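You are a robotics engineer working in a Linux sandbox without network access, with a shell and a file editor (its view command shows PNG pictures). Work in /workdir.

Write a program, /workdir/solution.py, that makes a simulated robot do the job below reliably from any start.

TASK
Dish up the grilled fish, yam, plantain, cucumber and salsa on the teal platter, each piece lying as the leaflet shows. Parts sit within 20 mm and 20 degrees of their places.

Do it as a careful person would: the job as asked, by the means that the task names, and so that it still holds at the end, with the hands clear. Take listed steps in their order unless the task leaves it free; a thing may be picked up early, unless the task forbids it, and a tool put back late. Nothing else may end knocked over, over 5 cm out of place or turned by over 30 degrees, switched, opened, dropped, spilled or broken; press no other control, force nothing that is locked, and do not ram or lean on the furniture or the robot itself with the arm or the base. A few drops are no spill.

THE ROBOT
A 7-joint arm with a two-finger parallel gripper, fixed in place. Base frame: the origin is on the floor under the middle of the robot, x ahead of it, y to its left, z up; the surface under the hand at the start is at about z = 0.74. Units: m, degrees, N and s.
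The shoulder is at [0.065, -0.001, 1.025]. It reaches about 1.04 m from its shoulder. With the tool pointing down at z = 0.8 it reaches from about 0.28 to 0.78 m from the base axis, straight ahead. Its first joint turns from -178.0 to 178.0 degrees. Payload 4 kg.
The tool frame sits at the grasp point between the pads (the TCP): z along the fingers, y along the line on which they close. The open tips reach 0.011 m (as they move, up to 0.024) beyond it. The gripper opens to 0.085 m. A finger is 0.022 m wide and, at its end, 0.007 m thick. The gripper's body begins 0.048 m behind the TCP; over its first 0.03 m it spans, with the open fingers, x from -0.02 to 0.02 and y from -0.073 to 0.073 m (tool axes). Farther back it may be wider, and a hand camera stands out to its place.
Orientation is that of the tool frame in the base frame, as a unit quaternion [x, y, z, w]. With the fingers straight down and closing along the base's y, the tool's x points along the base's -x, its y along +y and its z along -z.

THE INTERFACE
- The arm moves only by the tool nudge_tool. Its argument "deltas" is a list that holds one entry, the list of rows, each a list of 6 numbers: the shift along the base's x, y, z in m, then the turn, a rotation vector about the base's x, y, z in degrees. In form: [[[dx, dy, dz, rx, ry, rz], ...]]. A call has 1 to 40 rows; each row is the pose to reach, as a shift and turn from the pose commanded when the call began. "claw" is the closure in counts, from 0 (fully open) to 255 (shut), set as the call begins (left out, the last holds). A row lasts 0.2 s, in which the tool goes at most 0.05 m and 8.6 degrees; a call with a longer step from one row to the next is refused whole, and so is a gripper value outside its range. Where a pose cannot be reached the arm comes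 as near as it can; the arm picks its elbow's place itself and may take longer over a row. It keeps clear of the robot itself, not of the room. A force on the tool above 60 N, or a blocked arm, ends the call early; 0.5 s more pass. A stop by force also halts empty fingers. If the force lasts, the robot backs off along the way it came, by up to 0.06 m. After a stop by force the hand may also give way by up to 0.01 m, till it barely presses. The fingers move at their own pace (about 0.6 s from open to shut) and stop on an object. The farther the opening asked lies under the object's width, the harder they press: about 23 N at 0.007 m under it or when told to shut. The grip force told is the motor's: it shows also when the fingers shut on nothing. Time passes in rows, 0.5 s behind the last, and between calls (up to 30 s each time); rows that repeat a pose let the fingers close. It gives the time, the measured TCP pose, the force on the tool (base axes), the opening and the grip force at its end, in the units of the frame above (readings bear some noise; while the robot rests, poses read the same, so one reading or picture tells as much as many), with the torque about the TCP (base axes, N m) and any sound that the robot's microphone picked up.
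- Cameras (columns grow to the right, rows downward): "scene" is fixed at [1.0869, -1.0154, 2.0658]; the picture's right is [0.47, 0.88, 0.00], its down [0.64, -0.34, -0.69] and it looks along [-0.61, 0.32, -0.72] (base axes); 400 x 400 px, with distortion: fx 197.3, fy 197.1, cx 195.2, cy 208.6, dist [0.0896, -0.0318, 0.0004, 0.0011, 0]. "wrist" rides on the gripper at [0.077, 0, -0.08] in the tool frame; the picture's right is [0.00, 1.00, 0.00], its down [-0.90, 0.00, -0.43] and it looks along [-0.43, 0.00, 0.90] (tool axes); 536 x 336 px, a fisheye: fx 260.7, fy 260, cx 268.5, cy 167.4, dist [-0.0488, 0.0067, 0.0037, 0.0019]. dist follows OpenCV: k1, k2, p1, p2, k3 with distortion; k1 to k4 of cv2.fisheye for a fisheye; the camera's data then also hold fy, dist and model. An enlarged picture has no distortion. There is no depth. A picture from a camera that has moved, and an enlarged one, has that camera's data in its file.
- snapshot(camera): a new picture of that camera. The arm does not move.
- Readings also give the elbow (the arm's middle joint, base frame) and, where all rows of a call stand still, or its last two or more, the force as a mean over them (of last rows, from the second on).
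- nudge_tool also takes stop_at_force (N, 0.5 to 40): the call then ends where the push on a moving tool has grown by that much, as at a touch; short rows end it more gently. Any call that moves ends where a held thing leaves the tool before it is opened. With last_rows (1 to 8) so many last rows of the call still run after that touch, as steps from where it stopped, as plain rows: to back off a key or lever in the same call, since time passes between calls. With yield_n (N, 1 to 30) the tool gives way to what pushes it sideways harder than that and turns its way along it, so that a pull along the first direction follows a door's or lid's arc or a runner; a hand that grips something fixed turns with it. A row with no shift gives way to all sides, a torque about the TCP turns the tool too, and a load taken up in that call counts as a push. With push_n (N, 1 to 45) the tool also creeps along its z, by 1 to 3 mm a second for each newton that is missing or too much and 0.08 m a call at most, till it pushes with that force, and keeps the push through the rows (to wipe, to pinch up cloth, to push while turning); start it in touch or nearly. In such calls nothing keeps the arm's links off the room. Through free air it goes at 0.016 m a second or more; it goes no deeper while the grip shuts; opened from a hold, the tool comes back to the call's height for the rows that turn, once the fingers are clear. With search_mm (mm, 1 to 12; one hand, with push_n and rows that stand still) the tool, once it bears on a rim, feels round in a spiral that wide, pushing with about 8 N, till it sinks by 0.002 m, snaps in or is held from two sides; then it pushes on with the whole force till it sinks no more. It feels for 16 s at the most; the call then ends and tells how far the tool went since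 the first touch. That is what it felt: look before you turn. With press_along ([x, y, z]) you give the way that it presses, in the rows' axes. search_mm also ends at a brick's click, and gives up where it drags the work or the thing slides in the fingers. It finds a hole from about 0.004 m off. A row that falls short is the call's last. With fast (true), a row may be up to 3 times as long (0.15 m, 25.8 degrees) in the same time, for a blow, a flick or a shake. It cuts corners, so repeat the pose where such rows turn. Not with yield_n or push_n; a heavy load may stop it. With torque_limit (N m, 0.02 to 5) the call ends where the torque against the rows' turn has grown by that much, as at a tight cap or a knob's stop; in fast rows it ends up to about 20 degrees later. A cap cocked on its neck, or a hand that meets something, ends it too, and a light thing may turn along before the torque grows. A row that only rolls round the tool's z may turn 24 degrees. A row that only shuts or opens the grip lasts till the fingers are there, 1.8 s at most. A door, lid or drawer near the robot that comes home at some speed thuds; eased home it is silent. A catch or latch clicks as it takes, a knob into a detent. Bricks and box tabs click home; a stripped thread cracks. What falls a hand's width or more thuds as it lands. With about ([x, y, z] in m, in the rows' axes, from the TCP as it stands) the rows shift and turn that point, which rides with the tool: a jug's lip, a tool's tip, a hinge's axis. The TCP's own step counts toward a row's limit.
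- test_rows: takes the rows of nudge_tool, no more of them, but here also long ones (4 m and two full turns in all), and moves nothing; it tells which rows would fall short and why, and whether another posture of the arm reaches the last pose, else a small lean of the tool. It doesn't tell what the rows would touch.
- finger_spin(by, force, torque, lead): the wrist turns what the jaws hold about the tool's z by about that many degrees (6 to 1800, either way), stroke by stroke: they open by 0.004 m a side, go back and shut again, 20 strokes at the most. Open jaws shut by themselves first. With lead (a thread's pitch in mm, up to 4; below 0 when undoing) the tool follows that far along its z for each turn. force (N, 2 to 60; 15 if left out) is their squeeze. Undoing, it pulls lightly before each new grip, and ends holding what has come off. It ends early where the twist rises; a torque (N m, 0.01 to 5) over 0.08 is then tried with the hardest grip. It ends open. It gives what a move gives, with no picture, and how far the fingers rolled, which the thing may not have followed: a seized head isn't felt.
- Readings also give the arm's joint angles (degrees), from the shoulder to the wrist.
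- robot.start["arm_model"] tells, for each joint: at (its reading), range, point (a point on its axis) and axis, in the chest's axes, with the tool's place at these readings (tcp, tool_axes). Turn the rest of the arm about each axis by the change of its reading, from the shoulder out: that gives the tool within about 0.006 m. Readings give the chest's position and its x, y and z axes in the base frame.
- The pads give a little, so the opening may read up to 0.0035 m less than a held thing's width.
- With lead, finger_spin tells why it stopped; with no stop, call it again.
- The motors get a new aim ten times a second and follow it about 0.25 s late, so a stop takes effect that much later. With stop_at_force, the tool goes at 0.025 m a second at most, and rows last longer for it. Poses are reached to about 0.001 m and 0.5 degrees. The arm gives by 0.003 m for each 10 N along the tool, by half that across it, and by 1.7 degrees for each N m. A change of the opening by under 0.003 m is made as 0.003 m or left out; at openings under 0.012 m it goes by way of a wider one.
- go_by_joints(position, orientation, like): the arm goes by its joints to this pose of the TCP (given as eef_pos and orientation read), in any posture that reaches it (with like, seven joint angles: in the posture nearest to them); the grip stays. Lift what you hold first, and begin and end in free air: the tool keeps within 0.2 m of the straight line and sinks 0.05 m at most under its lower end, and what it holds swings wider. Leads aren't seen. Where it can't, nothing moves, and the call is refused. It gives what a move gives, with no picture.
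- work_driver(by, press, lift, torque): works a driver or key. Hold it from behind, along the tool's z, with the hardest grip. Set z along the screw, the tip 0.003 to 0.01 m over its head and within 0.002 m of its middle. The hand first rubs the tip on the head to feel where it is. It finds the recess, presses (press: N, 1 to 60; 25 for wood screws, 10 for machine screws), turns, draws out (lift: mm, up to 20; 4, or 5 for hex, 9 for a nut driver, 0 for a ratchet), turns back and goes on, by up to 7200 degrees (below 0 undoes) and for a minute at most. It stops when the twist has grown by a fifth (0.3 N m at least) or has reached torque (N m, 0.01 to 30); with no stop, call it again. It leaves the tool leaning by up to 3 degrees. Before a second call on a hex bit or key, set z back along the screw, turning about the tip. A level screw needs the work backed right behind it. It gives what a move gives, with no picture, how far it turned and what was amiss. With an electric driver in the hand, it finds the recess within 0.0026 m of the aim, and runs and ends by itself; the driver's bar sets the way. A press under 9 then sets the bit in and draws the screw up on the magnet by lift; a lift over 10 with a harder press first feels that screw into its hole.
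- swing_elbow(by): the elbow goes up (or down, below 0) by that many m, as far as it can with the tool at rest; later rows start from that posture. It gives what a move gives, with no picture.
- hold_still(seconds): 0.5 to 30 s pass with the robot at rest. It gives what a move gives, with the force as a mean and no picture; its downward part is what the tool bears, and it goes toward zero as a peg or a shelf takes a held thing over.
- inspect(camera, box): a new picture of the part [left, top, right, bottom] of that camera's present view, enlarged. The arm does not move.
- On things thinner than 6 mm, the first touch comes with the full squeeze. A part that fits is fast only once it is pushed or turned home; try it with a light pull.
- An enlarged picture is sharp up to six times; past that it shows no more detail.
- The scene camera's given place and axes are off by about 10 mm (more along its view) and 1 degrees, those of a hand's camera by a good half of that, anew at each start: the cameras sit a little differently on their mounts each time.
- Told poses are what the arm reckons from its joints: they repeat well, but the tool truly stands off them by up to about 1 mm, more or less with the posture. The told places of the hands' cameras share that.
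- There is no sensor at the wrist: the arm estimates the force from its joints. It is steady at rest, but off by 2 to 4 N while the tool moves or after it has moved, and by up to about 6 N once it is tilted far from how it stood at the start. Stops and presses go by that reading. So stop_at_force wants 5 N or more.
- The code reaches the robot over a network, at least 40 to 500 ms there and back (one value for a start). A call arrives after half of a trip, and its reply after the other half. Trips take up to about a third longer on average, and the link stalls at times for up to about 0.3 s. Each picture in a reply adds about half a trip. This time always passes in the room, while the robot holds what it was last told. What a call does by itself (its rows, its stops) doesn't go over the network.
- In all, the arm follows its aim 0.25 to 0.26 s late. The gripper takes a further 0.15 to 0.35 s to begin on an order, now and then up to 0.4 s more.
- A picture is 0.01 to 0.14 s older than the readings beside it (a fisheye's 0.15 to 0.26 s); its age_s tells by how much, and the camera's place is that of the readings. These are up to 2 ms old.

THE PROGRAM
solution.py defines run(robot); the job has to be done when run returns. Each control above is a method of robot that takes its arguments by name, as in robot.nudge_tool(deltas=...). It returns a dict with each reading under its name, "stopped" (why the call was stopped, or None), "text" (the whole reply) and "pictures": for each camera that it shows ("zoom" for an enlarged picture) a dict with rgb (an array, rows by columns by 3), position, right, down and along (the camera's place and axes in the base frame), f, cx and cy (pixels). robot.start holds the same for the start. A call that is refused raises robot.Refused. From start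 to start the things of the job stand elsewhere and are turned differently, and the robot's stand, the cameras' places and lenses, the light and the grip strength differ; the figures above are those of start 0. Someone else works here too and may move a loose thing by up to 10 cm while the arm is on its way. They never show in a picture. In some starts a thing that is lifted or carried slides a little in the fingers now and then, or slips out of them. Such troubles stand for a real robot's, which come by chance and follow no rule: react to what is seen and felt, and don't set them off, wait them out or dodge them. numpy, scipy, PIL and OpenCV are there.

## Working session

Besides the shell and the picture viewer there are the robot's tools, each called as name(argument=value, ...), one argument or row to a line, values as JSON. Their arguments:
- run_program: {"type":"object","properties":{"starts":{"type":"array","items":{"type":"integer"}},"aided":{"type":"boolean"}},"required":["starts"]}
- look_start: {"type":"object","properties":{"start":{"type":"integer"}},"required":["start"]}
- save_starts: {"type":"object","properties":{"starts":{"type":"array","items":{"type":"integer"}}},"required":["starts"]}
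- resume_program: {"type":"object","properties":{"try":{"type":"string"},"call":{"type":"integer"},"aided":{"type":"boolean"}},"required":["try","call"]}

Start 0 reads:
time: 0.0
eef_pos: [0.1188, 0.4438, 0.9801]
orientation: [0.001, 1.0, 0.0, 0.0]
ft_force: [0.0, 0.0, 0.0]
ft_torque: [0.0, 0.0, 0.0]
gripper_width: 0.0853
gripper_force: 0.2
joint angles: [81.9, 22.2, -0.6, 91.1, 0.2, 66.6, 97.4]
elbow: [0.088, 0.1568, 1.4139]
chest position: [0.0, 0.0001, 1.0249]
chest axes: [[1.0, 0.0, 0.0], [0.0, 1.0, 0.0], [0.0, 0.0, 1.0]]
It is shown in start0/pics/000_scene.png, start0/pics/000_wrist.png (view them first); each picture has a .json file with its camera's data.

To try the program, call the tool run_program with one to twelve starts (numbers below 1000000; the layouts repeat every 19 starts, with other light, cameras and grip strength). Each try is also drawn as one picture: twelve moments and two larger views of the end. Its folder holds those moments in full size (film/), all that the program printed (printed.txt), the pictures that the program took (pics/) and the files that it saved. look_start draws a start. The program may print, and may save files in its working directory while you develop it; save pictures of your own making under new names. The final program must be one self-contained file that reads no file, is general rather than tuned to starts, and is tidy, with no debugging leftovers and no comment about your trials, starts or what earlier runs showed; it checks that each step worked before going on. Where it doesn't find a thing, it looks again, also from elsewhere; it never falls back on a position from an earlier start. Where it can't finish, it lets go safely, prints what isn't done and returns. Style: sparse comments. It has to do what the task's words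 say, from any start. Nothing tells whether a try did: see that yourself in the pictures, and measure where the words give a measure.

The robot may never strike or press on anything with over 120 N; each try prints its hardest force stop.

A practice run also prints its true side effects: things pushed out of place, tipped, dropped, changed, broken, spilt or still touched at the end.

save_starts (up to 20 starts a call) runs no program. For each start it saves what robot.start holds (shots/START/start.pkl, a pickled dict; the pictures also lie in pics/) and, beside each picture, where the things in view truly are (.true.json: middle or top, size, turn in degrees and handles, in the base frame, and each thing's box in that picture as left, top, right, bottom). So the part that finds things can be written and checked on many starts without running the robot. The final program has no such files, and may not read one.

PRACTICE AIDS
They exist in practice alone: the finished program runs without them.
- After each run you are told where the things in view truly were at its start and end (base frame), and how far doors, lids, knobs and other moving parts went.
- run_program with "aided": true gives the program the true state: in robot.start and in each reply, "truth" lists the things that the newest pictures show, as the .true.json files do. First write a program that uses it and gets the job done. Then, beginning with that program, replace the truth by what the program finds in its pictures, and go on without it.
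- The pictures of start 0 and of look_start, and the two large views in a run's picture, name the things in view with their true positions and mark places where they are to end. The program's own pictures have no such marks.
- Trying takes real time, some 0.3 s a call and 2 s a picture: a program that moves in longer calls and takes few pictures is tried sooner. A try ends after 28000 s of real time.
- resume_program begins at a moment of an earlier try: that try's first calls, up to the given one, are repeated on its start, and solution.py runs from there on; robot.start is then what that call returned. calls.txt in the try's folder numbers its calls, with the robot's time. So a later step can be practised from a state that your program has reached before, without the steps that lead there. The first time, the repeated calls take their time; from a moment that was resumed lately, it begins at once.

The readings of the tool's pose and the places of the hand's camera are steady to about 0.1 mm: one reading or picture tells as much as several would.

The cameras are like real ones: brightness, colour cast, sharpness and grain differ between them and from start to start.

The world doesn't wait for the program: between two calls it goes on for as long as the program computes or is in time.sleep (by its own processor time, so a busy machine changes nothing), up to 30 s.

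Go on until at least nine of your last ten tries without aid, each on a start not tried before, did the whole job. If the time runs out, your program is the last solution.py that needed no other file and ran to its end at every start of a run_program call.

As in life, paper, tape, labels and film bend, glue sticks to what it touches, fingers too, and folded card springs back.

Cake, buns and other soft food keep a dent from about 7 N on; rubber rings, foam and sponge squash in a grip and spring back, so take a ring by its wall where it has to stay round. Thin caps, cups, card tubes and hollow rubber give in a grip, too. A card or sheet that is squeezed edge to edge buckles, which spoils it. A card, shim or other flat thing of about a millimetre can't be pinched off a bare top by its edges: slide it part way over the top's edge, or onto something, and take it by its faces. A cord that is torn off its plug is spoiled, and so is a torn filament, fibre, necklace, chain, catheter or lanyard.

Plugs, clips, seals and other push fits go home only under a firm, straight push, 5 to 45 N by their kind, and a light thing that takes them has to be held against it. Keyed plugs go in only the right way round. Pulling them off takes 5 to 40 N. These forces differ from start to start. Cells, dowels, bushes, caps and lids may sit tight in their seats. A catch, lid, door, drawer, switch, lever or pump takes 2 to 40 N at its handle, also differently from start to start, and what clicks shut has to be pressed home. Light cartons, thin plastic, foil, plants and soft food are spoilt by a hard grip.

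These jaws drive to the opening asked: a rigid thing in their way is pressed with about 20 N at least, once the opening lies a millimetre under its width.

```bash
cd /workdir; ls -laR . | head -50; cat start0/pics/*.json; nproc; python3 -c "import cv2, scipy, numpy; print(cv2.__version__, scipy.__version__, numpy.__version__)"; pip list 2>/dev/null
```

```text
.:
total 16
drwxr-xr-x  4 agent agent 4096 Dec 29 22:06 .
drwxr-xr-x 22 root  root  4096 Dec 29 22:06 ..
drwxr-xr-x  2 agent agent 4096 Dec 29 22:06 pics
drwxr-xr-x  3 agent agent 4096 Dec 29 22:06 start0

./pics:
total 8
drwxr-xr-x 2 agent agent 4096 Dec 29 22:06 .
drwxr-xr-x 4 agent agent 4096 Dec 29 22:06 ..

./start0:
total 12
drwxr-xr-x 3 agent agent 4096 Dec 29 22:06 .
drwxr-xr-x 4 agent agent 4096 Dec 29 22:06 ..
drwxr-xr-x 2 agent agent 4096 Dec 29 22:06 pics

./start0/pics:
total 508
drwxr-xr-x 2 agent agent   4096 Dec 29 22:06 .
drwxr-xr-x 3 agent agent   4096 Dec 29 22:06 ..
-rw-r--r-- 1 agent agent    276 Jan  1  1970 000_scene.json
-rw-r--r-- 1 agent agent 237851 Jan  1  1970 000_scene.png
-rw-r--r-- 1 agent agent    270 Jan  1  1970 000_wrist.json
-rw-r--r-- 1 agent agent 260601 Jan  1  1970 000_wrist.png
{"position": [1.0869, -1.0154, 2.0658], "right": [0.4708, 0.8823, 0.0], "down": [0.6389, -0.3409, -0.6896], "along": [-0.6084, 0.3246, -0.7242], "f": 197.3, "cx": 195.2, "cy": 208.6, "fy": 197.1, "dist": [0.0896, -0.0318, 0.0004, 0.0011, 0], "model": "radial", "age_s": 0.114}{"position": [0.0413, 0.4433, 1.0597], "right": [0.0017, 1.0, 0.001], "down": [0.9023, -0.0019, 0.4311], "along": [0.4311, 0.0002, -0.9023], "f": 260.7, "cx": 268.5, "cy": 167.4, "fy": 260.0, "dist": [-0.0488, 0.0067, 0.0037, 0.0019], "model": "fisheye", "age_s": 0.216}2
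4.12.0 1.16.1 2.3.5
```

View /workdir/start0/pics/000_scene.png

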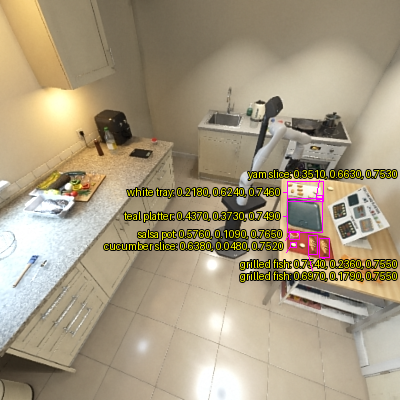

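View /workdir/start0/pics/000_wrist.png

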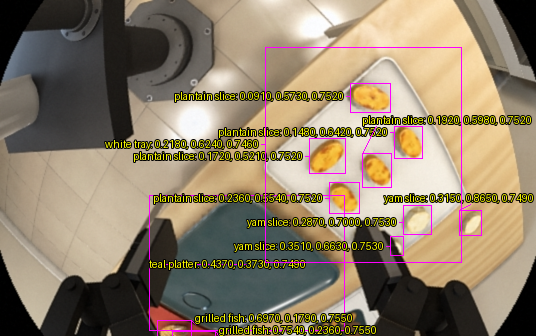

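save_starts(
  starts=[0,1,2,3,4,5,6,7,8,9,10,11,12,13,14,15,16,17,18],
)

```text
shots/0: start.pkl, pics/000_scene.true.json, pics/000_wrist.true.json
shots/1: start.pkl, pics/000_scene.true.json, pics/000_wrist.true.json
shots/2: start.pkl, pics/000_scene.true.json, pics/000_wrist.true.json
shots/3: start.pkl, pics/000_scene.true.json, pics/000_wrist.true.json
shots/4: start.pkl, pics/000_scene.true.json, pics/000_wrist.true.json
shots/5: start.pkl, pics/000_scene.true.json, pics/000_wrist.true.json
shots/6: start.pkl, pics/000_scene.true.json, pics/000_wrist.true.json
shots/7: start.pkl, pics/000_scene.true.json, pics/000_wrist.true.json
shots/8: start.pkl, pics/000_scene.true.json, pics/000_wrist.true.json
shots/9: start.pkl, pics/000_scene.true.json, pics/000_wrist.true.json
shots/10: start.pkl, pics/000_scene.true.json, pics/000_wrist.true.json
shots/11: start.pkl, pics/000_scene.true.json, pics/000_wrist.true.json
shots/12: start.pkl, pics/000_scene.true.json, pics/000_wrist.true.json
shots/13: start.pkl, pics/000_scene.true.json, pics/000_wrist.true.json
shots/14: start.pkl, pics/000_scene.true.json, pics/000_wrist.true.json
shots/15: start.pkl, pics/000_scene.true.json, pics/000_wrist.true.json
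shots/16: start.pkl, pics/000_scene.true.json, pics/000_wrist.true.json
shots/17: start.pkl, pics/000_scene.true.json, pics/000_wrist.true.json
shots/18: start.pkl, pics/000_scene.true.json, pics/000_wrist.true.json
```

look_start(
  start=1,
)

```text
time: 0.0
eef_pos: [0.4502, 0.2705, 1.0716]
orientation: [0.0, 1.0, 0.0, 0.0]
ft_force: [0.0, 0.0, 0.0]
ft_torque: [0.0, 0.0, 0.0]
gripper_width: 0.0851
gripper_force: 0.0
joint angles: [25.7, 23.5, -14.1, 72.8, 5.6, 84.4, 140.7]
elbow: [0.2121, 0.0672, 1.4111]
chest position: [-0.0, 0.0, 1.0248]
chest axes: [[1.0, 0.0, 0.0], [0.0, 1.0, 0.0], [0.0, 0.0, 1.0]]
pictures: runs/002_start1/pics/000_scene.png, runs/002_start1/pics/000_wrist.png
```

```bash
cd /workdir; ls -R shots/0 runs; for f in shots/0/pics/*.true.json; do echo $f; python3 -c "
import json,sys
d=json.load(open('$f'))
print(type(d))
for t in (d if isinstance(d,list) else d.items()): print(t)
"; done; python3 -c "
import pickle
d=pickle.load(open('shots/0/start.pkl','rb'))
for k,v in d.items():
    if k!='pictures': print(k,':',v)
for k,v in d['pictures'].items(): print(k,{a:(b.shape if a=='rgb' else b) for a,b in v.items()})
"
```

```text
runs:
002_start1

runs/002_start1:
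pics

runs/002_start1/pics:
000_scene.json
000_scene.png
000_wrist.json
000_wrist.png

shots/0:
pics
start.pkl

shots/0/pics:
000_scene.json
000_scene.png
000_scene.true.json
000_wrist.json
000_wrist.png
000_wrist.true.json
shots/0/pics/000_scene.true.json
<class 'dict'>
('time_s', 0.0)
('things', [{'name': 'teal platter', 'centre': [0.437, 0.373, 0.749], 'size': [0.36, 0.27, 0.018], 'yaw': -46.0, 'tilt': 0, 'foot_top_z': [0.74, 0.758], 'box': [287, 198, 322, 232]}, {'name': 'grilled fish', 'centre': [0.754, 0.236, 0.755], 'size': [0.175, 0.057, 0.023], 'yaw': -45.0, 'tilt': 0, 'foot_top_z': [0.744, 0.767], 'box': [319, 238, 329, 257]}, {'name': 'grilled fish', 'centre': [0.697, 0.179, 0.755], 'size': [0.175, 0.057, 0.023], 'yaw': -45.0, 'tilt': 0, 'foot_top_z': [0.744, 0.767], 'box': [308, 235, 317, 254]}, {'name': 'yam slice', 'centre': [0.287, 0.7, 0.753], 'size': [0.047, 0.047, 0.018], 'yaw': 42.0, 'tilt': 0, 'foot_top_z': [0.744, 0.762]}, {'name': 'yam slice', 'centre': [0.351, 0.663, 0.753], 'size': [0.047, 0.047, 0.018], 'yaw': -137.0, 'tilt': 0, 'foot_top_z': [0.744, 0.762], 'box': [316, 195, 322, 199]}, {'name': 'yam slice', 'centre': [0.315, 0.865, 0.749], 'size': [0.047, 0.047, 0.018], 'yaw': -11.0, 'tilt': 0, 'foot_top_z': [0.74, 0.758]}, {'name': 'plantain slice', 'centre': [0.148, 0.642, 0.752], 'size': [0.052, 0.029, 0.017], 'yaw': 45.0, 'tilt': 0, 'foot_top_z': [0.744, 0.761]}, {'name': 'plantain slice', 'centre': [0.192, 0.598, 0.752], 'size': [0.052, 0.029, 0.017], 'yaw': 45.0, 'tilt': 0, 'foot_top_z': [0.744, 0.761]}, {'name': 'plantain slice', 'centre': [0.236, 0.554, 0.752], 'size': [0.052, 0.029, 0.017], 'yaw': 45.0, 'tilt': 0, 'foot_top_z': [0.744, 0.761]}, {'name': 'plantain slice', 'centre': [0.091, 0.573, 0.752], 'size': [0.052, 0.029, 0.017], 'yaw':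 -101.0, 'tilt': 0, 'foot_top_z': [0.744, 0.761]}, {'name': 'plantain slice', 'centre': [0.172, 0.521, 0.752], 'size': [0.052, 0.029, 0.017], 'yaw': -45.0, 'tilt': 0, 'foot_top_z': [0.744, 0.761]}, {'name': 'cucumber slice', 'centre': [0.638, 0.048, 0.752], 'size': [0.034, 0.034, 0.016], 'yaw': -45.0, 'tilt': 0, 'foot_top_z': [0.744, 0.76], 'box': [290, 242, 296, 247]}, {'name': 'salsa pot', 'centre': [0.576, 0.109, 0.765], 'size': [0.058, 0.058, 0.042], 'yaw': -104.0, 'tilt': 0, 'foot_top_z': [0.744, 0.786], 'box': [289, 231, 299, 239]}, {'name': 'white tray', 'centre': [0.218, 0.624, 0.746], 'size': [0.225, 0.31, 0.013], 'yaw': -45.0, 'tilt': 0, 'foot_top_z': [0.74, 0.753], 'box': [287, 181, 323, 201]}])
shots/0/pics/000_wrist.true.json
<class 'dict'>
('time_s', 0.0)
('things', [{'name': 'teal platter', 'centre': [0.437, 0.373, 0.749], 'size': [0.36, 0.27, 0.018], 'yaw': -46.0, 'tilt': 0, 'foot_top_z': [0.74, 0.758], 'box': [149, 195, 344, 330]}, {'name': 'grilled fish', 'centre': [0.754, 0.236, 0.755], 'size': [0.175, 0.057, 0.023], 'yaw': -45.0, 'tilt': 0, 'foot_top_z': [0.744, 0.767], 'box': [172, 331, 215, 355]}, {'name': 'grilled fish', 'centre': [0.697, 0.179, 0.755], 'size': [0.175, 0.057, 0.023], 'yaw': -45.0, 'tilt': 0, 'foot_top_z': [0.744, 0.767], 'box': [157, 320, 191, 344]}, {'name': 'yam slice', 'centre': [0.287, 0.7, 0.753], 'size': [0.047, 0.047, 0.018], 'yaw': 42.0, 'tilt': 0, 'foot_top_z': [0.744, 0.762], 'box': [403, 205, 431, 234]}, {'name': 'yam slice', 'centre': [0.351, 0.663, 0.753], 'size': [0.047, 0.047, 0.018], 'yaw': -137.0, 'tilt': 0, 'foot_top_z': [0.744, 0.762], 'box': [390, 236, 403, 255]}, {'name': 'yam slice', 'centre': [0.315, 0.865, 0.749], 'size': [0.047, 0.047, 0.018], 'yaw': -11.0, 'tilt': 0, 'foot_top_z': [0.74, 0.758], 'box': [459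, 210, 481, 235]}, {'name': 'plantain slice', 'centre': [0.148, 0.642, 0.752], 'size': [0.052, 0.029, 0.017], 'yaw': 45.0, 'tilt': 0, 'foot_top_z': [0.744, 0.761], 'box': [394, 126, 422, 158]}, {'name': 'plantain slice', 'centre': [0.192, 0.598, 0.752], 'size': [0.052, 0.029, 0.017], 'yaw': 45.0, 'tilt': 0, 'foot_top_z': [0.744, 0.761], 'box': [362, 153, 391, 187]}, {'name': 'plantain slice', 'centre': [0.236, 0.554, 0.752], 'size': [0.052, 0.029, 0.017], 'yaw': 45.0, 'tilt': 0, 'foot_top_z': [0.744, 0.761], 'box': [329, 182, 359, 213]}, {'name': 'plantain slice', 'centre': [0.091, 0.573, 0.752], 'size': [0.052, 0.029, 0.017], 'yaw': -101.0, 'tilt': 0, 'foot_top_z': [0.744, 0.761], 'box': [350, 83, 390, 112]}, {'name': 'plantain slice', 'centre': [0.172, 0.521, 0.752], 'size': [0.052, 0.029, 0.017], 'yaw': -45.0, 'tilt': 0, 'foot_top_z': [0.744, 0.761], 'box': [309, 138, 345, 173]}, {'name': 'cucumber slice', 'centre': [0.638, 0.048, 0.752], 'size': [0.034, 0.034, 0.016], 'yaw': -45.0, 'tilt': 0, 'foot_top_z': [0.744, 0.76]}, {'name': 'salsa pot', 'centre': [0.576, 0.109, 0.765], 'size': [0.058, 0.058, 0.042], 'yaw': -104.0, 'tilt': 0, 'foot_top_z': [0.744, 0.786]}, {'name': 'white tray', 'centre': [0.218, 0.624, 0.746], 'size': [0.225, 0.31, 0.013], 'yaw': -45.0, 'tilt': 0, 'foot_top_z': [0.74, 0.753], 'box': [265, 47, 461, 262]}])
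stopped : None
text : time: 0.0
eef_pos: [0.1188, 0.4438, 0.9801]
orientation: [0.001, 1.0, 0.0, 0.0]
ft_force: [0.0, 0.0, 0.0]
ft_torque: [0.0, 0.0, 0.0]
gripper_width: 0.0853
gripper_force: 0.2
joint angles: [81.9, 22.2, -0.6, 91.1, 0.2, 66.6, 97.4]
elbow: [0.088, 0.1568, 1.4139]
chest position: [0.0, 0.0001, 1.0249]
chest axes: [[1.0, 0.0, 0.0], [0.0, 1.0, 0.0], [0.0, 0.0, 1.0]]
time : 0.0
eef_pos : [0.1188, 0.4438, 0.9801]
orientation : [0.001, 1.0, 0.0, 0.0]
ft_force : [0.0, 0.0, 0.0]
ft_torque : [0.0, 0.0, 0.0]
gripper_width : 0.0853
gripper_force : 0.2
joint angles : [81.9, 22.2, -0.6, 91.1, 0.2, 66.6, 97.4]
elbow : [0.088, 0.1568, 1.4139]
chest position : [0.0, 0.0001, 1.0249]
chest axes : [[1.0, 0.0, 0.0], [0.0, 1.0, 0.0], [0.0, 0.0, 1.0]]
arm_model : {'at': [81.88, 22.23, -0.57, 91.13, 0.22, 66.62, 97.44], 'range': [[-175.0, 175.0], [-126.0, 126.0], [-175.0, 175.0], [2.0, 145.0], [-175.0, 175.0], [-117.0, 117.0], [-175.0, 175.0]], 'point': [[0.06, 0.0, -0.1284], [0.0653, -0.0008, 0.0], [0.0829, 0.0771, 0.1947], [0.0878, 0.1568, 0.3895], [0.1065, 0.3473, 0.3069], [0.119, 0.4438, 0.2648], [0.1188, 0.4438, 0.0974]], 'axis': [[0.0, 0.0, 1.0], [-0.99, 0.1412, 0.0], [-0.0534, -0.3746, -0.9256], [-0.9912, 0.1322, 0.0037], [-0.1199, -0.9101, 0.3966], [-0.9914, 0.1307, 0.0002], [0.0002, -0.0003, 1.0]], 'slides': [False, False, False, False, False, False, False], 'tcp': [0.1188, 0.4439, -0.0447], 'tool_axes': [[-1.0, 0.0013, 0.0002], [0.0013, 1.0, 0.0003], [-0.0002, 0.0003, -1.0]]}
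scene {'position': array([ 1.0869, -1.0154,  2.0658]), 'right': array([0.4708, 0.8823, 0.    ]), 'down': array([ 0.6389, -0.3409, -0.6896]), 'along': array([-0.6084,  0.3246, -0.7242]), 'f': 197.3, 'cx': 195.2, 'cy': 208.6, 'fy': 197.1, 'dist': array([ 0.0896, -0.0318,  0.0004,  0.0011,  0.    ]), 'model': 'radial', 'age_s': 0.114, 'rgb': (400, 400, 3)}
wrist {'position': array([0.0413, 0.4433, 1.0597]), 'right': array([0.0017, 1.    , 0.001 ]), 'down': array([ 0.9023, -0.0019,  0.4311]), 'along': array([ 4.311e-01,  2.000e-04, -9.023e-01]), 'f': 260.7, 'cx': 268.5, 'cy': 167.4, 'fy': 260.0, 'dist': array([-0.0488,  0.0067,  0.0037,  0.0019]), 'model': 'fisheye', 'age_s': 0.216, 'rgb': (336, 536, 3)}
```

View /workdir/runs/002_start1/pics/000_wrist.png

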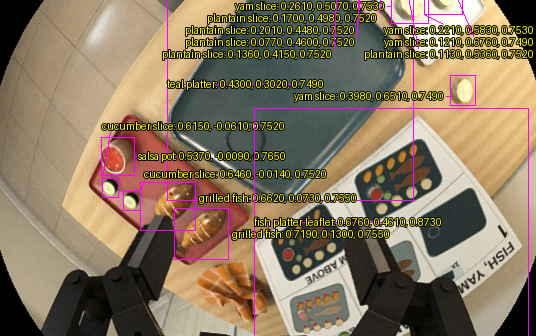

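View /workdir/runs/002_start1/pics/000_scene.png

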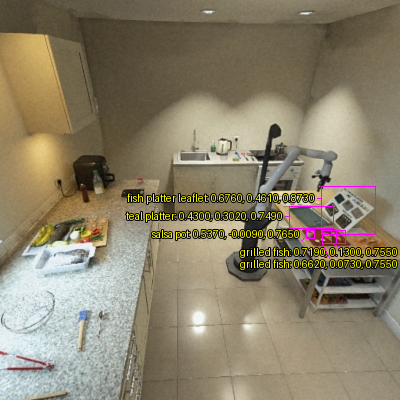

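```bash
cd /workdir; mkdir -p tmp; cat > tmp/ov.py <<'E'
import json,pickle,numpy as np
from PIL import Image
for s in range(19):
    d=pickle.load(open(f'shots/{s}/start.pkl','rb'))
    print('=====',s,d['eef_pos'],d['orientation'],d['joint angles'],d['chest position'], d['pictures']['scene']['position'], d['pictures']['scene']['rgb'].shape, d['pictures']['wrist']['rgb'].shape)
    seen=set()
    for c in('scene','wrist'):
        for t in json.load(open(f'shots/{s}/pics/000_{c}.true.json'))['things']:
            k=(t['name'],tuple(t['centre']))
            if k in seen: continue
            seen.add(k)
            if s<4 or t['name'] in('teal platter','fish platter leaflet','white tray') or 'tray' in t['name']: print('  ',t['name'],t['centre'],t['size'],t['yaw'],t['tilt'],t['foot_top_z'],{a:b for a,b in t.items() if a not in('name','centre','size','yaw','tilt','foot_top_z','box')})
    from collections import Counter
    print(Counter(k[0] for k in seen))
for n,rng in enumerate([range(0,9),range(9,19)]):
    ims=[pickle.load(open(f'shots/{s}/start.pkl','rb'))['pictures']['wrist']['rgb'] for s in rng]
    W=Image.new('RGB',(536*3,336*4))
    for i,im in enumerate(ims): W.paste(Image.fromarray(im),(536*(i%3),336*(i//3)))
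    W.save(f'tmp/w{n}.png')
ims=[pickle.load(open(f'shots/{s}/start.pkl','rb'))['pictures']['scene']['rgb'] for s in range(19)]
W=Image.new('RGB',(400*5,400*4))
for i,im in enumerate(ims): W.paste(Image.fromarray(im),(400*(i%5),400*(i//5)))
W.save('tmp/s.png')
E
python3 tmp/ov.py
```

```text
===== 0 [0.1188, 0.4438, 0.9801] [0.001, 1.0, 0.0, 0.0] [81.9, 22.2, -0.6, 91.1, 0.2, 66.6, 97.4] [0.0, 0.0001, 1.0249] [ 1.0869 -1.0154  2.0658] (400, 400, 3) (336, 536, 3)
   teal platter [0.437, 0.373, 0.749] [0.36, 0.27, 0.018] -46.0 0 [0.74, 0.758] {}
   grilled fish [0.754, 0.236, 0.755] [0.175, 0.057, 0.023] -45.0 0 [0.744, 0.767] {}
   grilled fish [0.697, 0.179, 0.755] [0.175, 0.057, 0.023] -45.0 0 [0.744, 0.767] {}
   yam slice [0.287, 0.7, 0.753] [0.047, 0.047, 0.018] 42.0 0 [0.744, 0.762] {}
   yam slice [0.351, 0.663, 0.753] [0.047, 0.047, 0.018] -137.0 0 [0.744, 0.762] {}
   yam slice [0.315, 0.865, 0.749] [0.047, 0.047, 0.018] -11.0 0 [0.74, 0.758] {}
   plantain slice [0.148, 0.642, 0.752] [0.052, 0.029, 0.017] 45.0 0 [0.744, 0.761] {}
   plantain slice [0.192, 0.598, 0.752] [0.052, 0.029, 0.017] 45.0 0 [0.744, 0.761] {}
   plantain slice [0.236, 0.554, 0.752] [0.052, 0.029, 0.017] 45.0 0 [0.744, 0.761] {}
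   plantain slice [0.091, 0.573, 0.752] [0.052, 0.029, 0.017] -101.0 0 [0.744, 0.761] {}
   plantain slice [0.172, 0.521, 0.752] [0.052, 0.029, 0.017] -45.0 0 [0.744, 0.761] {}
   cucumber slice [0.638, 0.048, 0.752] [0.034, 0.034, 0.016] -45.0 0 [0.744, 0.76] {}
   salsa pot [0.576, 0.109, 0.765] [0.058, 0.058, 0.042] -104.0 0 [0.744, 0.786] {}
   white tray [0.218, 0.624, 0.746] [0.225, 0.31, 0.013] -45.0 0 [0.74, 0.753] {}
Counter({'plantain slice': 5, 'yam slice': 3, 'grilled fish': 2, 'teal platter': 1, 'white tray': 1, 'cucumber slice': 1, 'salsa pot': 1})
===== 1 [0.4502, 0.2705, 1.0716] [0.0, 1.0, 0.0, 0.0] [25.7, 23.5, -14.1, 72.8, 5.6, 84.4, 140.7] [-0.0, 0.0, 1.0248] [ 0.8806 -1.9461  2.0027] (400, 400, 3) (336, 536, 3)
   teal platter [0.43, 0.302, 0.749] [0.36, 0.27, 0.018] -37.0 0 [0.74, 0.758] {}
   grilled fish [0.719, 0.13, 0.755] [0.175, 0.057, 0.023] -45.0 0 [0.744, 0.767] {}
   grilled fish [0.662, 0.073, 0.755] [0.175, 0.057, 0.023] -45.0 0 [0.744, 0.767] {}
   yam slice [0.221, 0.583, 0.753] [0.047, 0.047, 0.018] -82.0 0 [0.744, 0.762] {}
   yam slice [0.398, 0.651, 0.749] [0.047, 0.047, 0.018] -119.0 0 [0.74, 0.758] {}
   yam slice [0.121, 0.676, 0.749] [0.047, 0.047, 0.018] -125.0 0 [0.74, 0.758] {}
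   yam slice [0.261, 0.507, 0.753] [0.047, 0.047, 0.018] -31.0 0 [0.744, 0.762] {}
   plantain slice [0.113, 0.536, 0.752] [0.052, 0.029, 0.017] 45.0 0 [0.744, 0.761] {}
   plantain slice [0.17, 0.498, 0.752] [0.052, 0.029, 0.017] -42.0 0 [0.744, 0.761] {}
   plantain slice [0.201, 0.448, 0.752] [0.052, 0.029, 0.017] 45.0 0 [0.744, 0.761] {}
   plantain slice [0.077, 0.46, 0.752] [0.052, 0.029, 0.017] -125.0 0 [0.744, 0.761] {}
   plantain slice [0.136, 0.415, 0.752] [0.052, 0.029, 0.017] -45.0 0 [0.744, 0.761] {}
   cucumber slice [0.646, -0.014, 0.752] [0.034, 0.034, 0.016] -45.0 0 [0.744, 0.76] {}
   cucumber slice [0.615, -0.061, 0.752] [0.034, 0.034, 0.016] 97.0 0 [0.744, 0.76] {}
   salsa pot [0.537, -0.009, 0.765] [0.058, 0.058, 0.042] -22.0 0 [0.744, 0.786] {}
   fish platter leaflet [0.676, 0.461, 0.873] [0.42, 0.193, 0.265] -46.0 0 [0.74, 1.005] {}
Counter({'plantain slice': 5, 'yam slice': 4, 'cucumber slice': 2, 'grilled fish': 2, 'teal platter': 1, 'salsa pot': 1, 'fish platter leaflet': 1})
===== 2 [0.4185, 0.1904, 1.0721] [0.0, 1.0, 0.0, -0.001] [2.8, 16.2, -33.5, 85.5, 8.9, 81.0, 143.3] [-0.0001, -0.0, 1.0246] [ 0.1929 -1.9199  1.9301] (400, 400, 3) (336, 536, 3)
   teal platter [0.523, 0.378, 0.749] [0.36, 0.27, 0.018] -47.0 0 [0.74, 0.758] {}
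   grilled fish [0.789, 0.201, 0.755] [0.175, 0.057, 0.023] -45.0 0 [0.744, 0.767] {}
   grilled fish [0.733, 0.144, 0.755] [0.175, 0.057, 0.023] -45.0 0 [0.744, 0.767] {}
   yam slice [0.359, 0.746, 0.749] [0.047, 0.047, 0.018] -1.0 0 [0.74, 0.758] {}
   yam slice [0.388, 0.608, 0.753] [0.047, 0.047, 0.018] -31.0 0 [0.744, 0.762] {}
   yam slice [0.247, 0.646, 0.753] [0.047, 0.047, 0.018] -45.0 0 [0.744, 0.762] {}
   yam slice [0.331, 0.557, 0.753] [0.047, 0.047, 0.018] -67.0 0 [0.744, 0.762] {}
   plantain slice [0.184, 0.607, 0.752] [0.052, 0.029, 0.017] 45.0 0 [0.744, 0.761] {}
   plantain slice [0.228, 0.563, 0.752] [0.052, 0.029, 0.017] 45.0 0 [0.744, 0.761] {}
   plantain slice [0.215, 0.386, 0.748] [0.052, 0.029, 0.017] 129.0 0 [0.74, 0.757] {}
   plantain slice [0.142, 0.531, 0.752] [0.052, 0.029, 0.017] 117.0 0 [0.744, 0.761] {}
   plantain slice [0.194, 0.474, 0.752] [0.052, 0.029, 0.017] -127.0 0 [0.744, 0.761] {}
   cucumber slice [0.717, 0.057, 0.752] [0.034, 0.034, 0.016] -45.0 0 [0.744, 0.76] {}
   cucumber slice [0.673, 0.013, 0.752] [0.034, 0.034, 0.016] -45.0 0 [0.744, 0.76] {}
   salsa pot [0.636, 0.128, 0.765] [0.058, 0.058, 0.042] -45.0 0 [0.744, 0.786] {}
   red tray [0.716, 0.126, 0.746] [0.225, 0.31, 0.013] -45.0 0 [0.74, 0.753] {}
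Counter({'plantain slice': 5, 'yam slice': 4, 'cucumber slice': 2, 'grilled fish': 2, 'salsa pot': 1, 'teal platter': 1, 'red tray': 1})
===== 3 [0.2761, 0.3983, 1.0358] [0.0, 1.0, 0.0, 0.0] [61.0, 20.5, -0.4, 83.0, 0.1, 76.5, 118.6] [0.0, 0.0001, 1.0249] [ 0.4188 -1.7515  1.7909] (400, 400, 3) (336, 536, 3)
   teal platter [0.402, 0.429, 0.749] [0.36, 0.27, 0.018] -46.0 0 [0.74, 0.758] {}
   grilled fish [0.679, 0.237, 0.755] [0.175, 0.057, 0.023] -47.0 0 [0.744, 0.767] {}
   grilled fish [0.621, 0.182, 0.755] [0.175, 0.057, 0.023] -47.0 0 [0.744, 0.767] {}
   yam slice [0.19, 0.73, 0.753] [0.047, 0.047, 0.018] -45.0 0 [0.744, 0.762] {}
   yam slice [0.279, 0.645, 0.753] [0.047, 0.047, 0.018] -42.0 0 [0.744, 0.762] {}
   yam slice [0.141, 0.682, 0.753] [0.047, 0.047, 0.018] -45.0 0 [0.744, 0.762] {}
   yam slice [0.102, 0.814, 0.749] [0.047, 0.047, 0.018] -28.0 0 [0.74, 0.758] {}
   plantain slice [0.078, 0.642, 0.752] [0.052, 0.029, 0.017] 45.0 0 [0.744, 0.761] {}
   plantain slice [0.122, 0.598, 0.752] [0.052, 0.029, 0.017] 45.0 0 [0.744, 0.761] {}
   plantain slice [0.187, 0.538, 0.752] [0.052, 0.029, 0.017] -168.0 0 [0.744, 0.761] {}
   plantain slice [0.045, 0.578, 0.752] [0.052, 0.029, 0.017] -45.0 0 [0.744, 0.761] {}
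   plantain slice [0.101, 0.521, 0.752] [0.052, 0.029, 0.017] -45.0 0 [0.744, 0.761] {}
   cucumber slice [0.557, 0.053, 0.752] [0.034, 0.034, 0.016] -47.0 0 [0.744, 0.76] {}
   salsa pot [0.477, 0.129, 0.765] [0.058, 0.058, 0.042] 78.0 0 [0.744, 0.786] {}
   white tray [0.147, 0.624, 0.746] [0.225, 0.31, 0.013] -45.0 0 [0.74, 0.753] {}
   fish platter leaflet [0.573, 0.64, 0.873] [0.42, 0.193, 0.265] -47.0 0 [0.74, 1.005] {}
Counter({'plantain slice': 5, 'yam slice': 4, 'grilled fish': 2, 'salsa pot': 1, 'fish platter leaflet': 1, 'cucumber slice': 1, 'white tray': 1, 'teal platter': 1})
===== 4 [0.024, 0.4221, 1.002] [0.0, 1.0, 0.0, 0.0] [93.9, 18.1, -1.1, 93.1, 0.4, 68.9, 84.9] [-0.0, 0.0, 1.0247] [ 0.9079 -1.5949  1.8453] (400, 400, 3) (336, 536, 3)
   teal platter [0.519, 0.301, 0.749] [0.36, 0.27, 0.018] -46.0 0 [0.74, 0.758] {}
   white tray [0.253, 0.518, 0.746] [0.225, 0.31, 0.013] -45.0 0 [0.74, 0.753] {}
Counter({'plantain slice': 5, 'yam slice': 3, 'cucumber slice': 2, 'grilled fish': 2, 'white tray': 1, 'teal platter': 1, 'salsa pot': 1})
===== 5 [0.211, 0.4086, 1.0649] [0.0, 1.0, 0.0, 0.0] [69.0, 17.4, -0.7, 82.2, 0.2, 80.5, 110.3] [-0.0001, -0.0001, 1.0249] [ 0.3746 -2.4922  2.2972] (400, 400, 3) (336, 536, 3)
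   teal platter [0.437, 0.404, 0.749] [0.36, 0.27, 0.018] -45.0 0 [0.74, 0.758] {}
   white tray [0.218, 0.624, 0.746] [0.225, 0.31, 0.013] -45.0 0 [0.74, 0.753] {}
Counter({'plantain slice': 5, 'yam slice': 4, 'grilled fish': 2, 'salsa pot': 1, 'white tray': 1, 'teal platter': 1})
===== 6 [0.3333, -0.2918, 1.0324] [0.0, 1.0, 0.0, 0.0] [-46.9, 13.6, 0.2, 93.3, -0.1, 73.0, -132.9] [-0.0001, -0.0, 1.0248] [-1.119  -1.4854  2.1313] (400, 400, 3) (336, 536, 3)
   teal platter [0.467, -0.151, 0.749] [0.36, 0.27, 0.018] -89.0 0 [0.74, 0.758] {}
   red tray [0.445, -0.467, 0.746] [0.225, 0.31, 0.013] -90.0 0 [0.74, 0.753] {}
Counter({'plantain slice': 5, 'yam slice': 4, 'grilled fish': 2, 'cucumber slice': 2, 'teal platter': 1, 'red tray': 1, 'salsa pot': 1})
===== 7 [0.4452, 0.1171, 1.0158] [0.0, 1.0, 0.0, 0.0] [-15.4, 20.0, -43.9, 94.0, 14.4, 71.8, 148.7] [0.0, 0.0001, 1.0246] [ 0.5633 -1.8087  1.8926] (400, 400, 3) (336, 536, 3)
   teal platter [0.526, 0.344, 0.749] [0.36, 0.27, 0.018] -42.0 0 [0.74, 0.758] {}
   red tray [0.751, 0.09, 0.746] [0.225, 0.31, 0.013] -45.0 0 [0.74, 0.753] {}
Counter({'plantain slice': 5, 'yam slice': 4, 'grilled fish': 2, 'cucumber slice': 2, 'salsa pot': 1, 'teal platter': 1, 'red tray': 1})
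===== 8 [0.0534, 0.4562, 1.0634] [-0.001, 1.0, 0.0, 0.001] [91.6, 20.2, 1.3, 78.4, -0.4, 81.5, 89.7] [0.0001, -0.0001, 1.0246] [ 1.2737 -1.4698  1.9952] (400, 400, 3) (336, 536, 3)
   teal platter [0.466, 0.403, 0.749] [0.36, 0.27, 0.018] -41.0 0 [0.74, 0.758] {}
   white tray [0.218, 0.624, 0.746] [0.225, 0.31, 0.013] -45.0 0 [0.74, 0.753] {}
Counter({'plantain slice': 5, 'yam slice': 4, 'grilled fish': 2, 'teal platter': 1, 'white tray': 1, 'salsa pot': 1})
===== 9 [0.0805, 0.4194, 1.0247] [-0.001, 1.0, 0.0, 0.0] [87.2, 16.5, 0.3, 90.9, -0.1, 72.6, 93.2] [0.0, 0.0001, 1.0249] [ 0.2882 -1.6615  2.1797] (400, 400, 3) (336, 536, 3)
   teal platter [0.481, 0.354, 0.749] [0.36, 0.27, 0.018] -45.0 0 [0.74, 0.758] {}
   white tray [0.253, 0.588, 0.746] [0.225, 0.31, 0.013] -45.0 0 [0.74, 0.753] {}
Counter({'plantain slice': 5, 'yam slice': 3, 'grilled fish': 2, 'white tray': 1, 'teal platter': 1, 'salsa pot': 1})
===== 10 [0.3761, 0.3582, 0.9805] [0.001, 1.0, 0.001, 0.0] [43.4, 26.3, -7.7, 85.0, 3.6, 68.9, 128.4] [-0.0001, -0.0001, 1.0248] [-1.1615  0.7988  1.7963] (400, 400, 3) (336, 536, 3)
   teal platter [0.387, 0.261, 0.749] [0.36, 0.27, 0.018] -46.0 0 [0.74, 0.758] {}
   fish platter leaflet [0.647, 0.482, 0.873] [0.42, 0.193, 0.265] -44.0 0 [0.74, 1.005] {}
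Counter({'plantain slice': 5, 'yam slice': 4, 'cucumber slice': 2, 'grilled fish': 2, 'salsa pot': 1, 'teal platter': 1, 'fish platter leaflet': 1})
===== 11 [-0.0553, 0.4148, 1.0608] [0.0, 1.0, 0.0, 0.0] [89.5, 18.4, -22.3, 83.1, 6.9, 79.8, 68.0] [0.0, -0.0, 1.0247] [ 1.1378 -1.6852  1.9514] (400, 400, 3) (336, 536, 3)
   teal platter [0.348, 0.361, 0.749] [0.36, 0.27, 0.018] -45.0 0 [0.74, 0.758] {}
   white tray [0.112, 0.588, 0.746] [0.225, 0.31, 0.013] -45.0 0 [0.74, 0.753] {}
Counter({'plantain slice': 5, 'yam slice': 3, 'grilled fish': 2, 'teal platter': 1, 'salsa pot': 1, 'white tray': 1})
===== 12 [0.432, 0.1575, 1.0375] [-0.001, 1.0, 0.0, -0.001] [-4.1, 17.5, -36.0, 90.9, 10.5, 75.1, 146.8] [-0.0001, -0.0002, 1.0249] [ 0.5608 -1.5054  2.2029] (400, 400, 3) (336, 536, 3)
   teal platter [0.457, 0.273, 0.749] [0.36, 0.27, 0.018] -44.0 0 [0.74, 0.758] {}
   red tray [0.68, 0.02, 0.746] [0.225, 0.31, 0.013] -45.0 0 [0.74, 0.753] {}
Counter({'plantain slice': 5, 'yam slice': 4, 'grilled fish': 2, 'cucumber slice': 2, 'teal platter': 1, 'salsa pot': 1, 'red tray': 1})
===== 13 [0.4591, 0.1734, 1.0641] [0.001, 1.0, 0.0, 0.001] [-7.5, 23.5, -46.8, 81.3, 17.1, 82.4, 140.7] [-0.0002, 0.0001, 1.0248] [-1.0257  0.8372  1.8043] (400, 400, 3) (336, 536, 3)
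   teal platter [0.391, 0.251, 0.749] [0.36, 0.27, 0.018] -42.0 0 [0.74, 0.758] {}
   red tray [0.645, 0.055, 0.746] [0.225, 0.31, 0.013] -45.0 0 [0.74, 0.753] {}
Counter({'plantain slice': 5, 'yam slice': 4, 'cucumber slice': 2, 'grilled fish': 2, 'teal platter': 1, 'red tray': 1, 'salsa pot': 1})
===== 14 [0.4499, 0.096, 1.0853] [-0.001, 1.0, 0.001, 0.001] [-28.1, 21.8, -60.9, 83.8, 19.0, 85.4, 147.5] [0.0, -0.0001, 1.0248] [-0.9566 -1.4434  2.2365] (400, 400, 3) (336, 536, 3)
   teal platter [0.428, -0.152, 0.749] [0.36, 0.27, 0.018] -92.0 0 [0.74, 0.758] {}
   white tray [0.445, 0.187, 0.746] [0.225, 0.31, 0.013] -90.0 0 [0.74, 0.753] {}
Counter({'plantain slice': 5, 'yam slice': 4, 'grilled fish': 2, 'cucumber slice': 2, 'white tray': 1, 'teal platter': 1, 'salsa pot': 1})
===== 15 [0.3753, 0.326, 0.9753] [-0.001, 1.0, 0.0, 0.0] [40.0, 23.6, -8.2, 90.3, 3.5, 66.3, 131.1] [0.0001, -0.0002, 1.025] [ 0.41   -1.8978  1.9495] (400, 400, 3) (336, 536, 3)
   teal platter [0.498, 0.221, 0.749] [0.36, 0.27, 0.018] -44.0 0 [0.74, 0.758] {}
   white tray [0.223, 0.461, 0.746] [0.225, 0.31, 0.013] 44.0 0 [0.74, 0.753] {}
   fish platter leaflet [0.684, 0.431, 0.873] [0.42, 0.193, 0.265] -46.0 0 [0.74, 1.005] {}
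Counter({'plantain slice': 5, 'yam slice': 4, 'grilled fish': 2, 'fish platter leaflet': 1, 'teal platter': 1, 'white tray': 1, 'cucumber slice': 1, 'salsa pot': 1})
===== 16 [0.4293, 0.3165, 1.0841] [0.0, 1.0, 0.0, 0.0] [38.6, 24.3, -3.0, 68.4, 1.3, 87.3, 138.5] [0.0001, -0.0, 1.0249] [ 0.3778 -1.6819  2.138 ] (400, 400, 3) (336, 536, 3)
   teal platter [0.485, 0.304, 0.749] [0.36, 0.27, 0.018] -42.0 0 [0.74, 0.758] {}
   fish platter leaflet [0.718, 0.467, 0.873] [0.42, 0.193, 0.265] -49.0 0 [0.74, 1.005] {}
Counter({'plantain slice': 5, 'yam slice': 4, 'cucumber slice': 2, 'grilled fish': 2, 'fish platter leaflet': 1, 'salsa pot': 1, 'teal platter': 1})
===== 17 [0.1411, 0.468, 1.0205] [0.0, 1.0, -0.001, 0.0] [78.4, 24.1, -2.4, 80.5, 1.0, 75.5, 99.1] [0.0001, 0.0, 1.0249] [ 0.1409 -1.8406  2.0444] (400, 400, 3) (336, 536, 3)
   teal platter [0.498, 0.282, 0.749] [0.36, 0.27, 0.018] -42.0 0 [0.74, 0.758] {}
   white tray [0.284, 0.558, 0.746] [0.225, 0.31, 0.013] -40.0 0 [0.74, 0.753] {}
Counter({'plantain slice': 5, 'yam slice': 4, 'grilled fish': 2, 'salsa pot': 1, 'teal platter': 1, 'white tray': 1})
===== 18 [0.1561, 0.4332, 1.0425] [-0.001, 1.0, 0.002, 0.001] [77.0, 18.9, -0.4, 84.1, 0.1, 76.7, 102.7] [-0.0001, -0.0001, 1.0248] [ 0.4547 -2.1844  2.0633] (400, 400, 3) (336, 536, 3)
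   teal platter [0.492, 0.334, 0.749] [0.36, 0.27, 0.018] -131.0 0 [0.74, 0.758] {}
   white tray [0.289, 0.553, 0.746] [0.225, 0.31, 0.013] -45.0 0 [0.74, 0.753] {}
Counter({'plantain slice': 5, 'yam slice': 4, 'grilled fish': 2, 'white tray': 1, 'teal platter': 1, 'salsa pot': 1})
```

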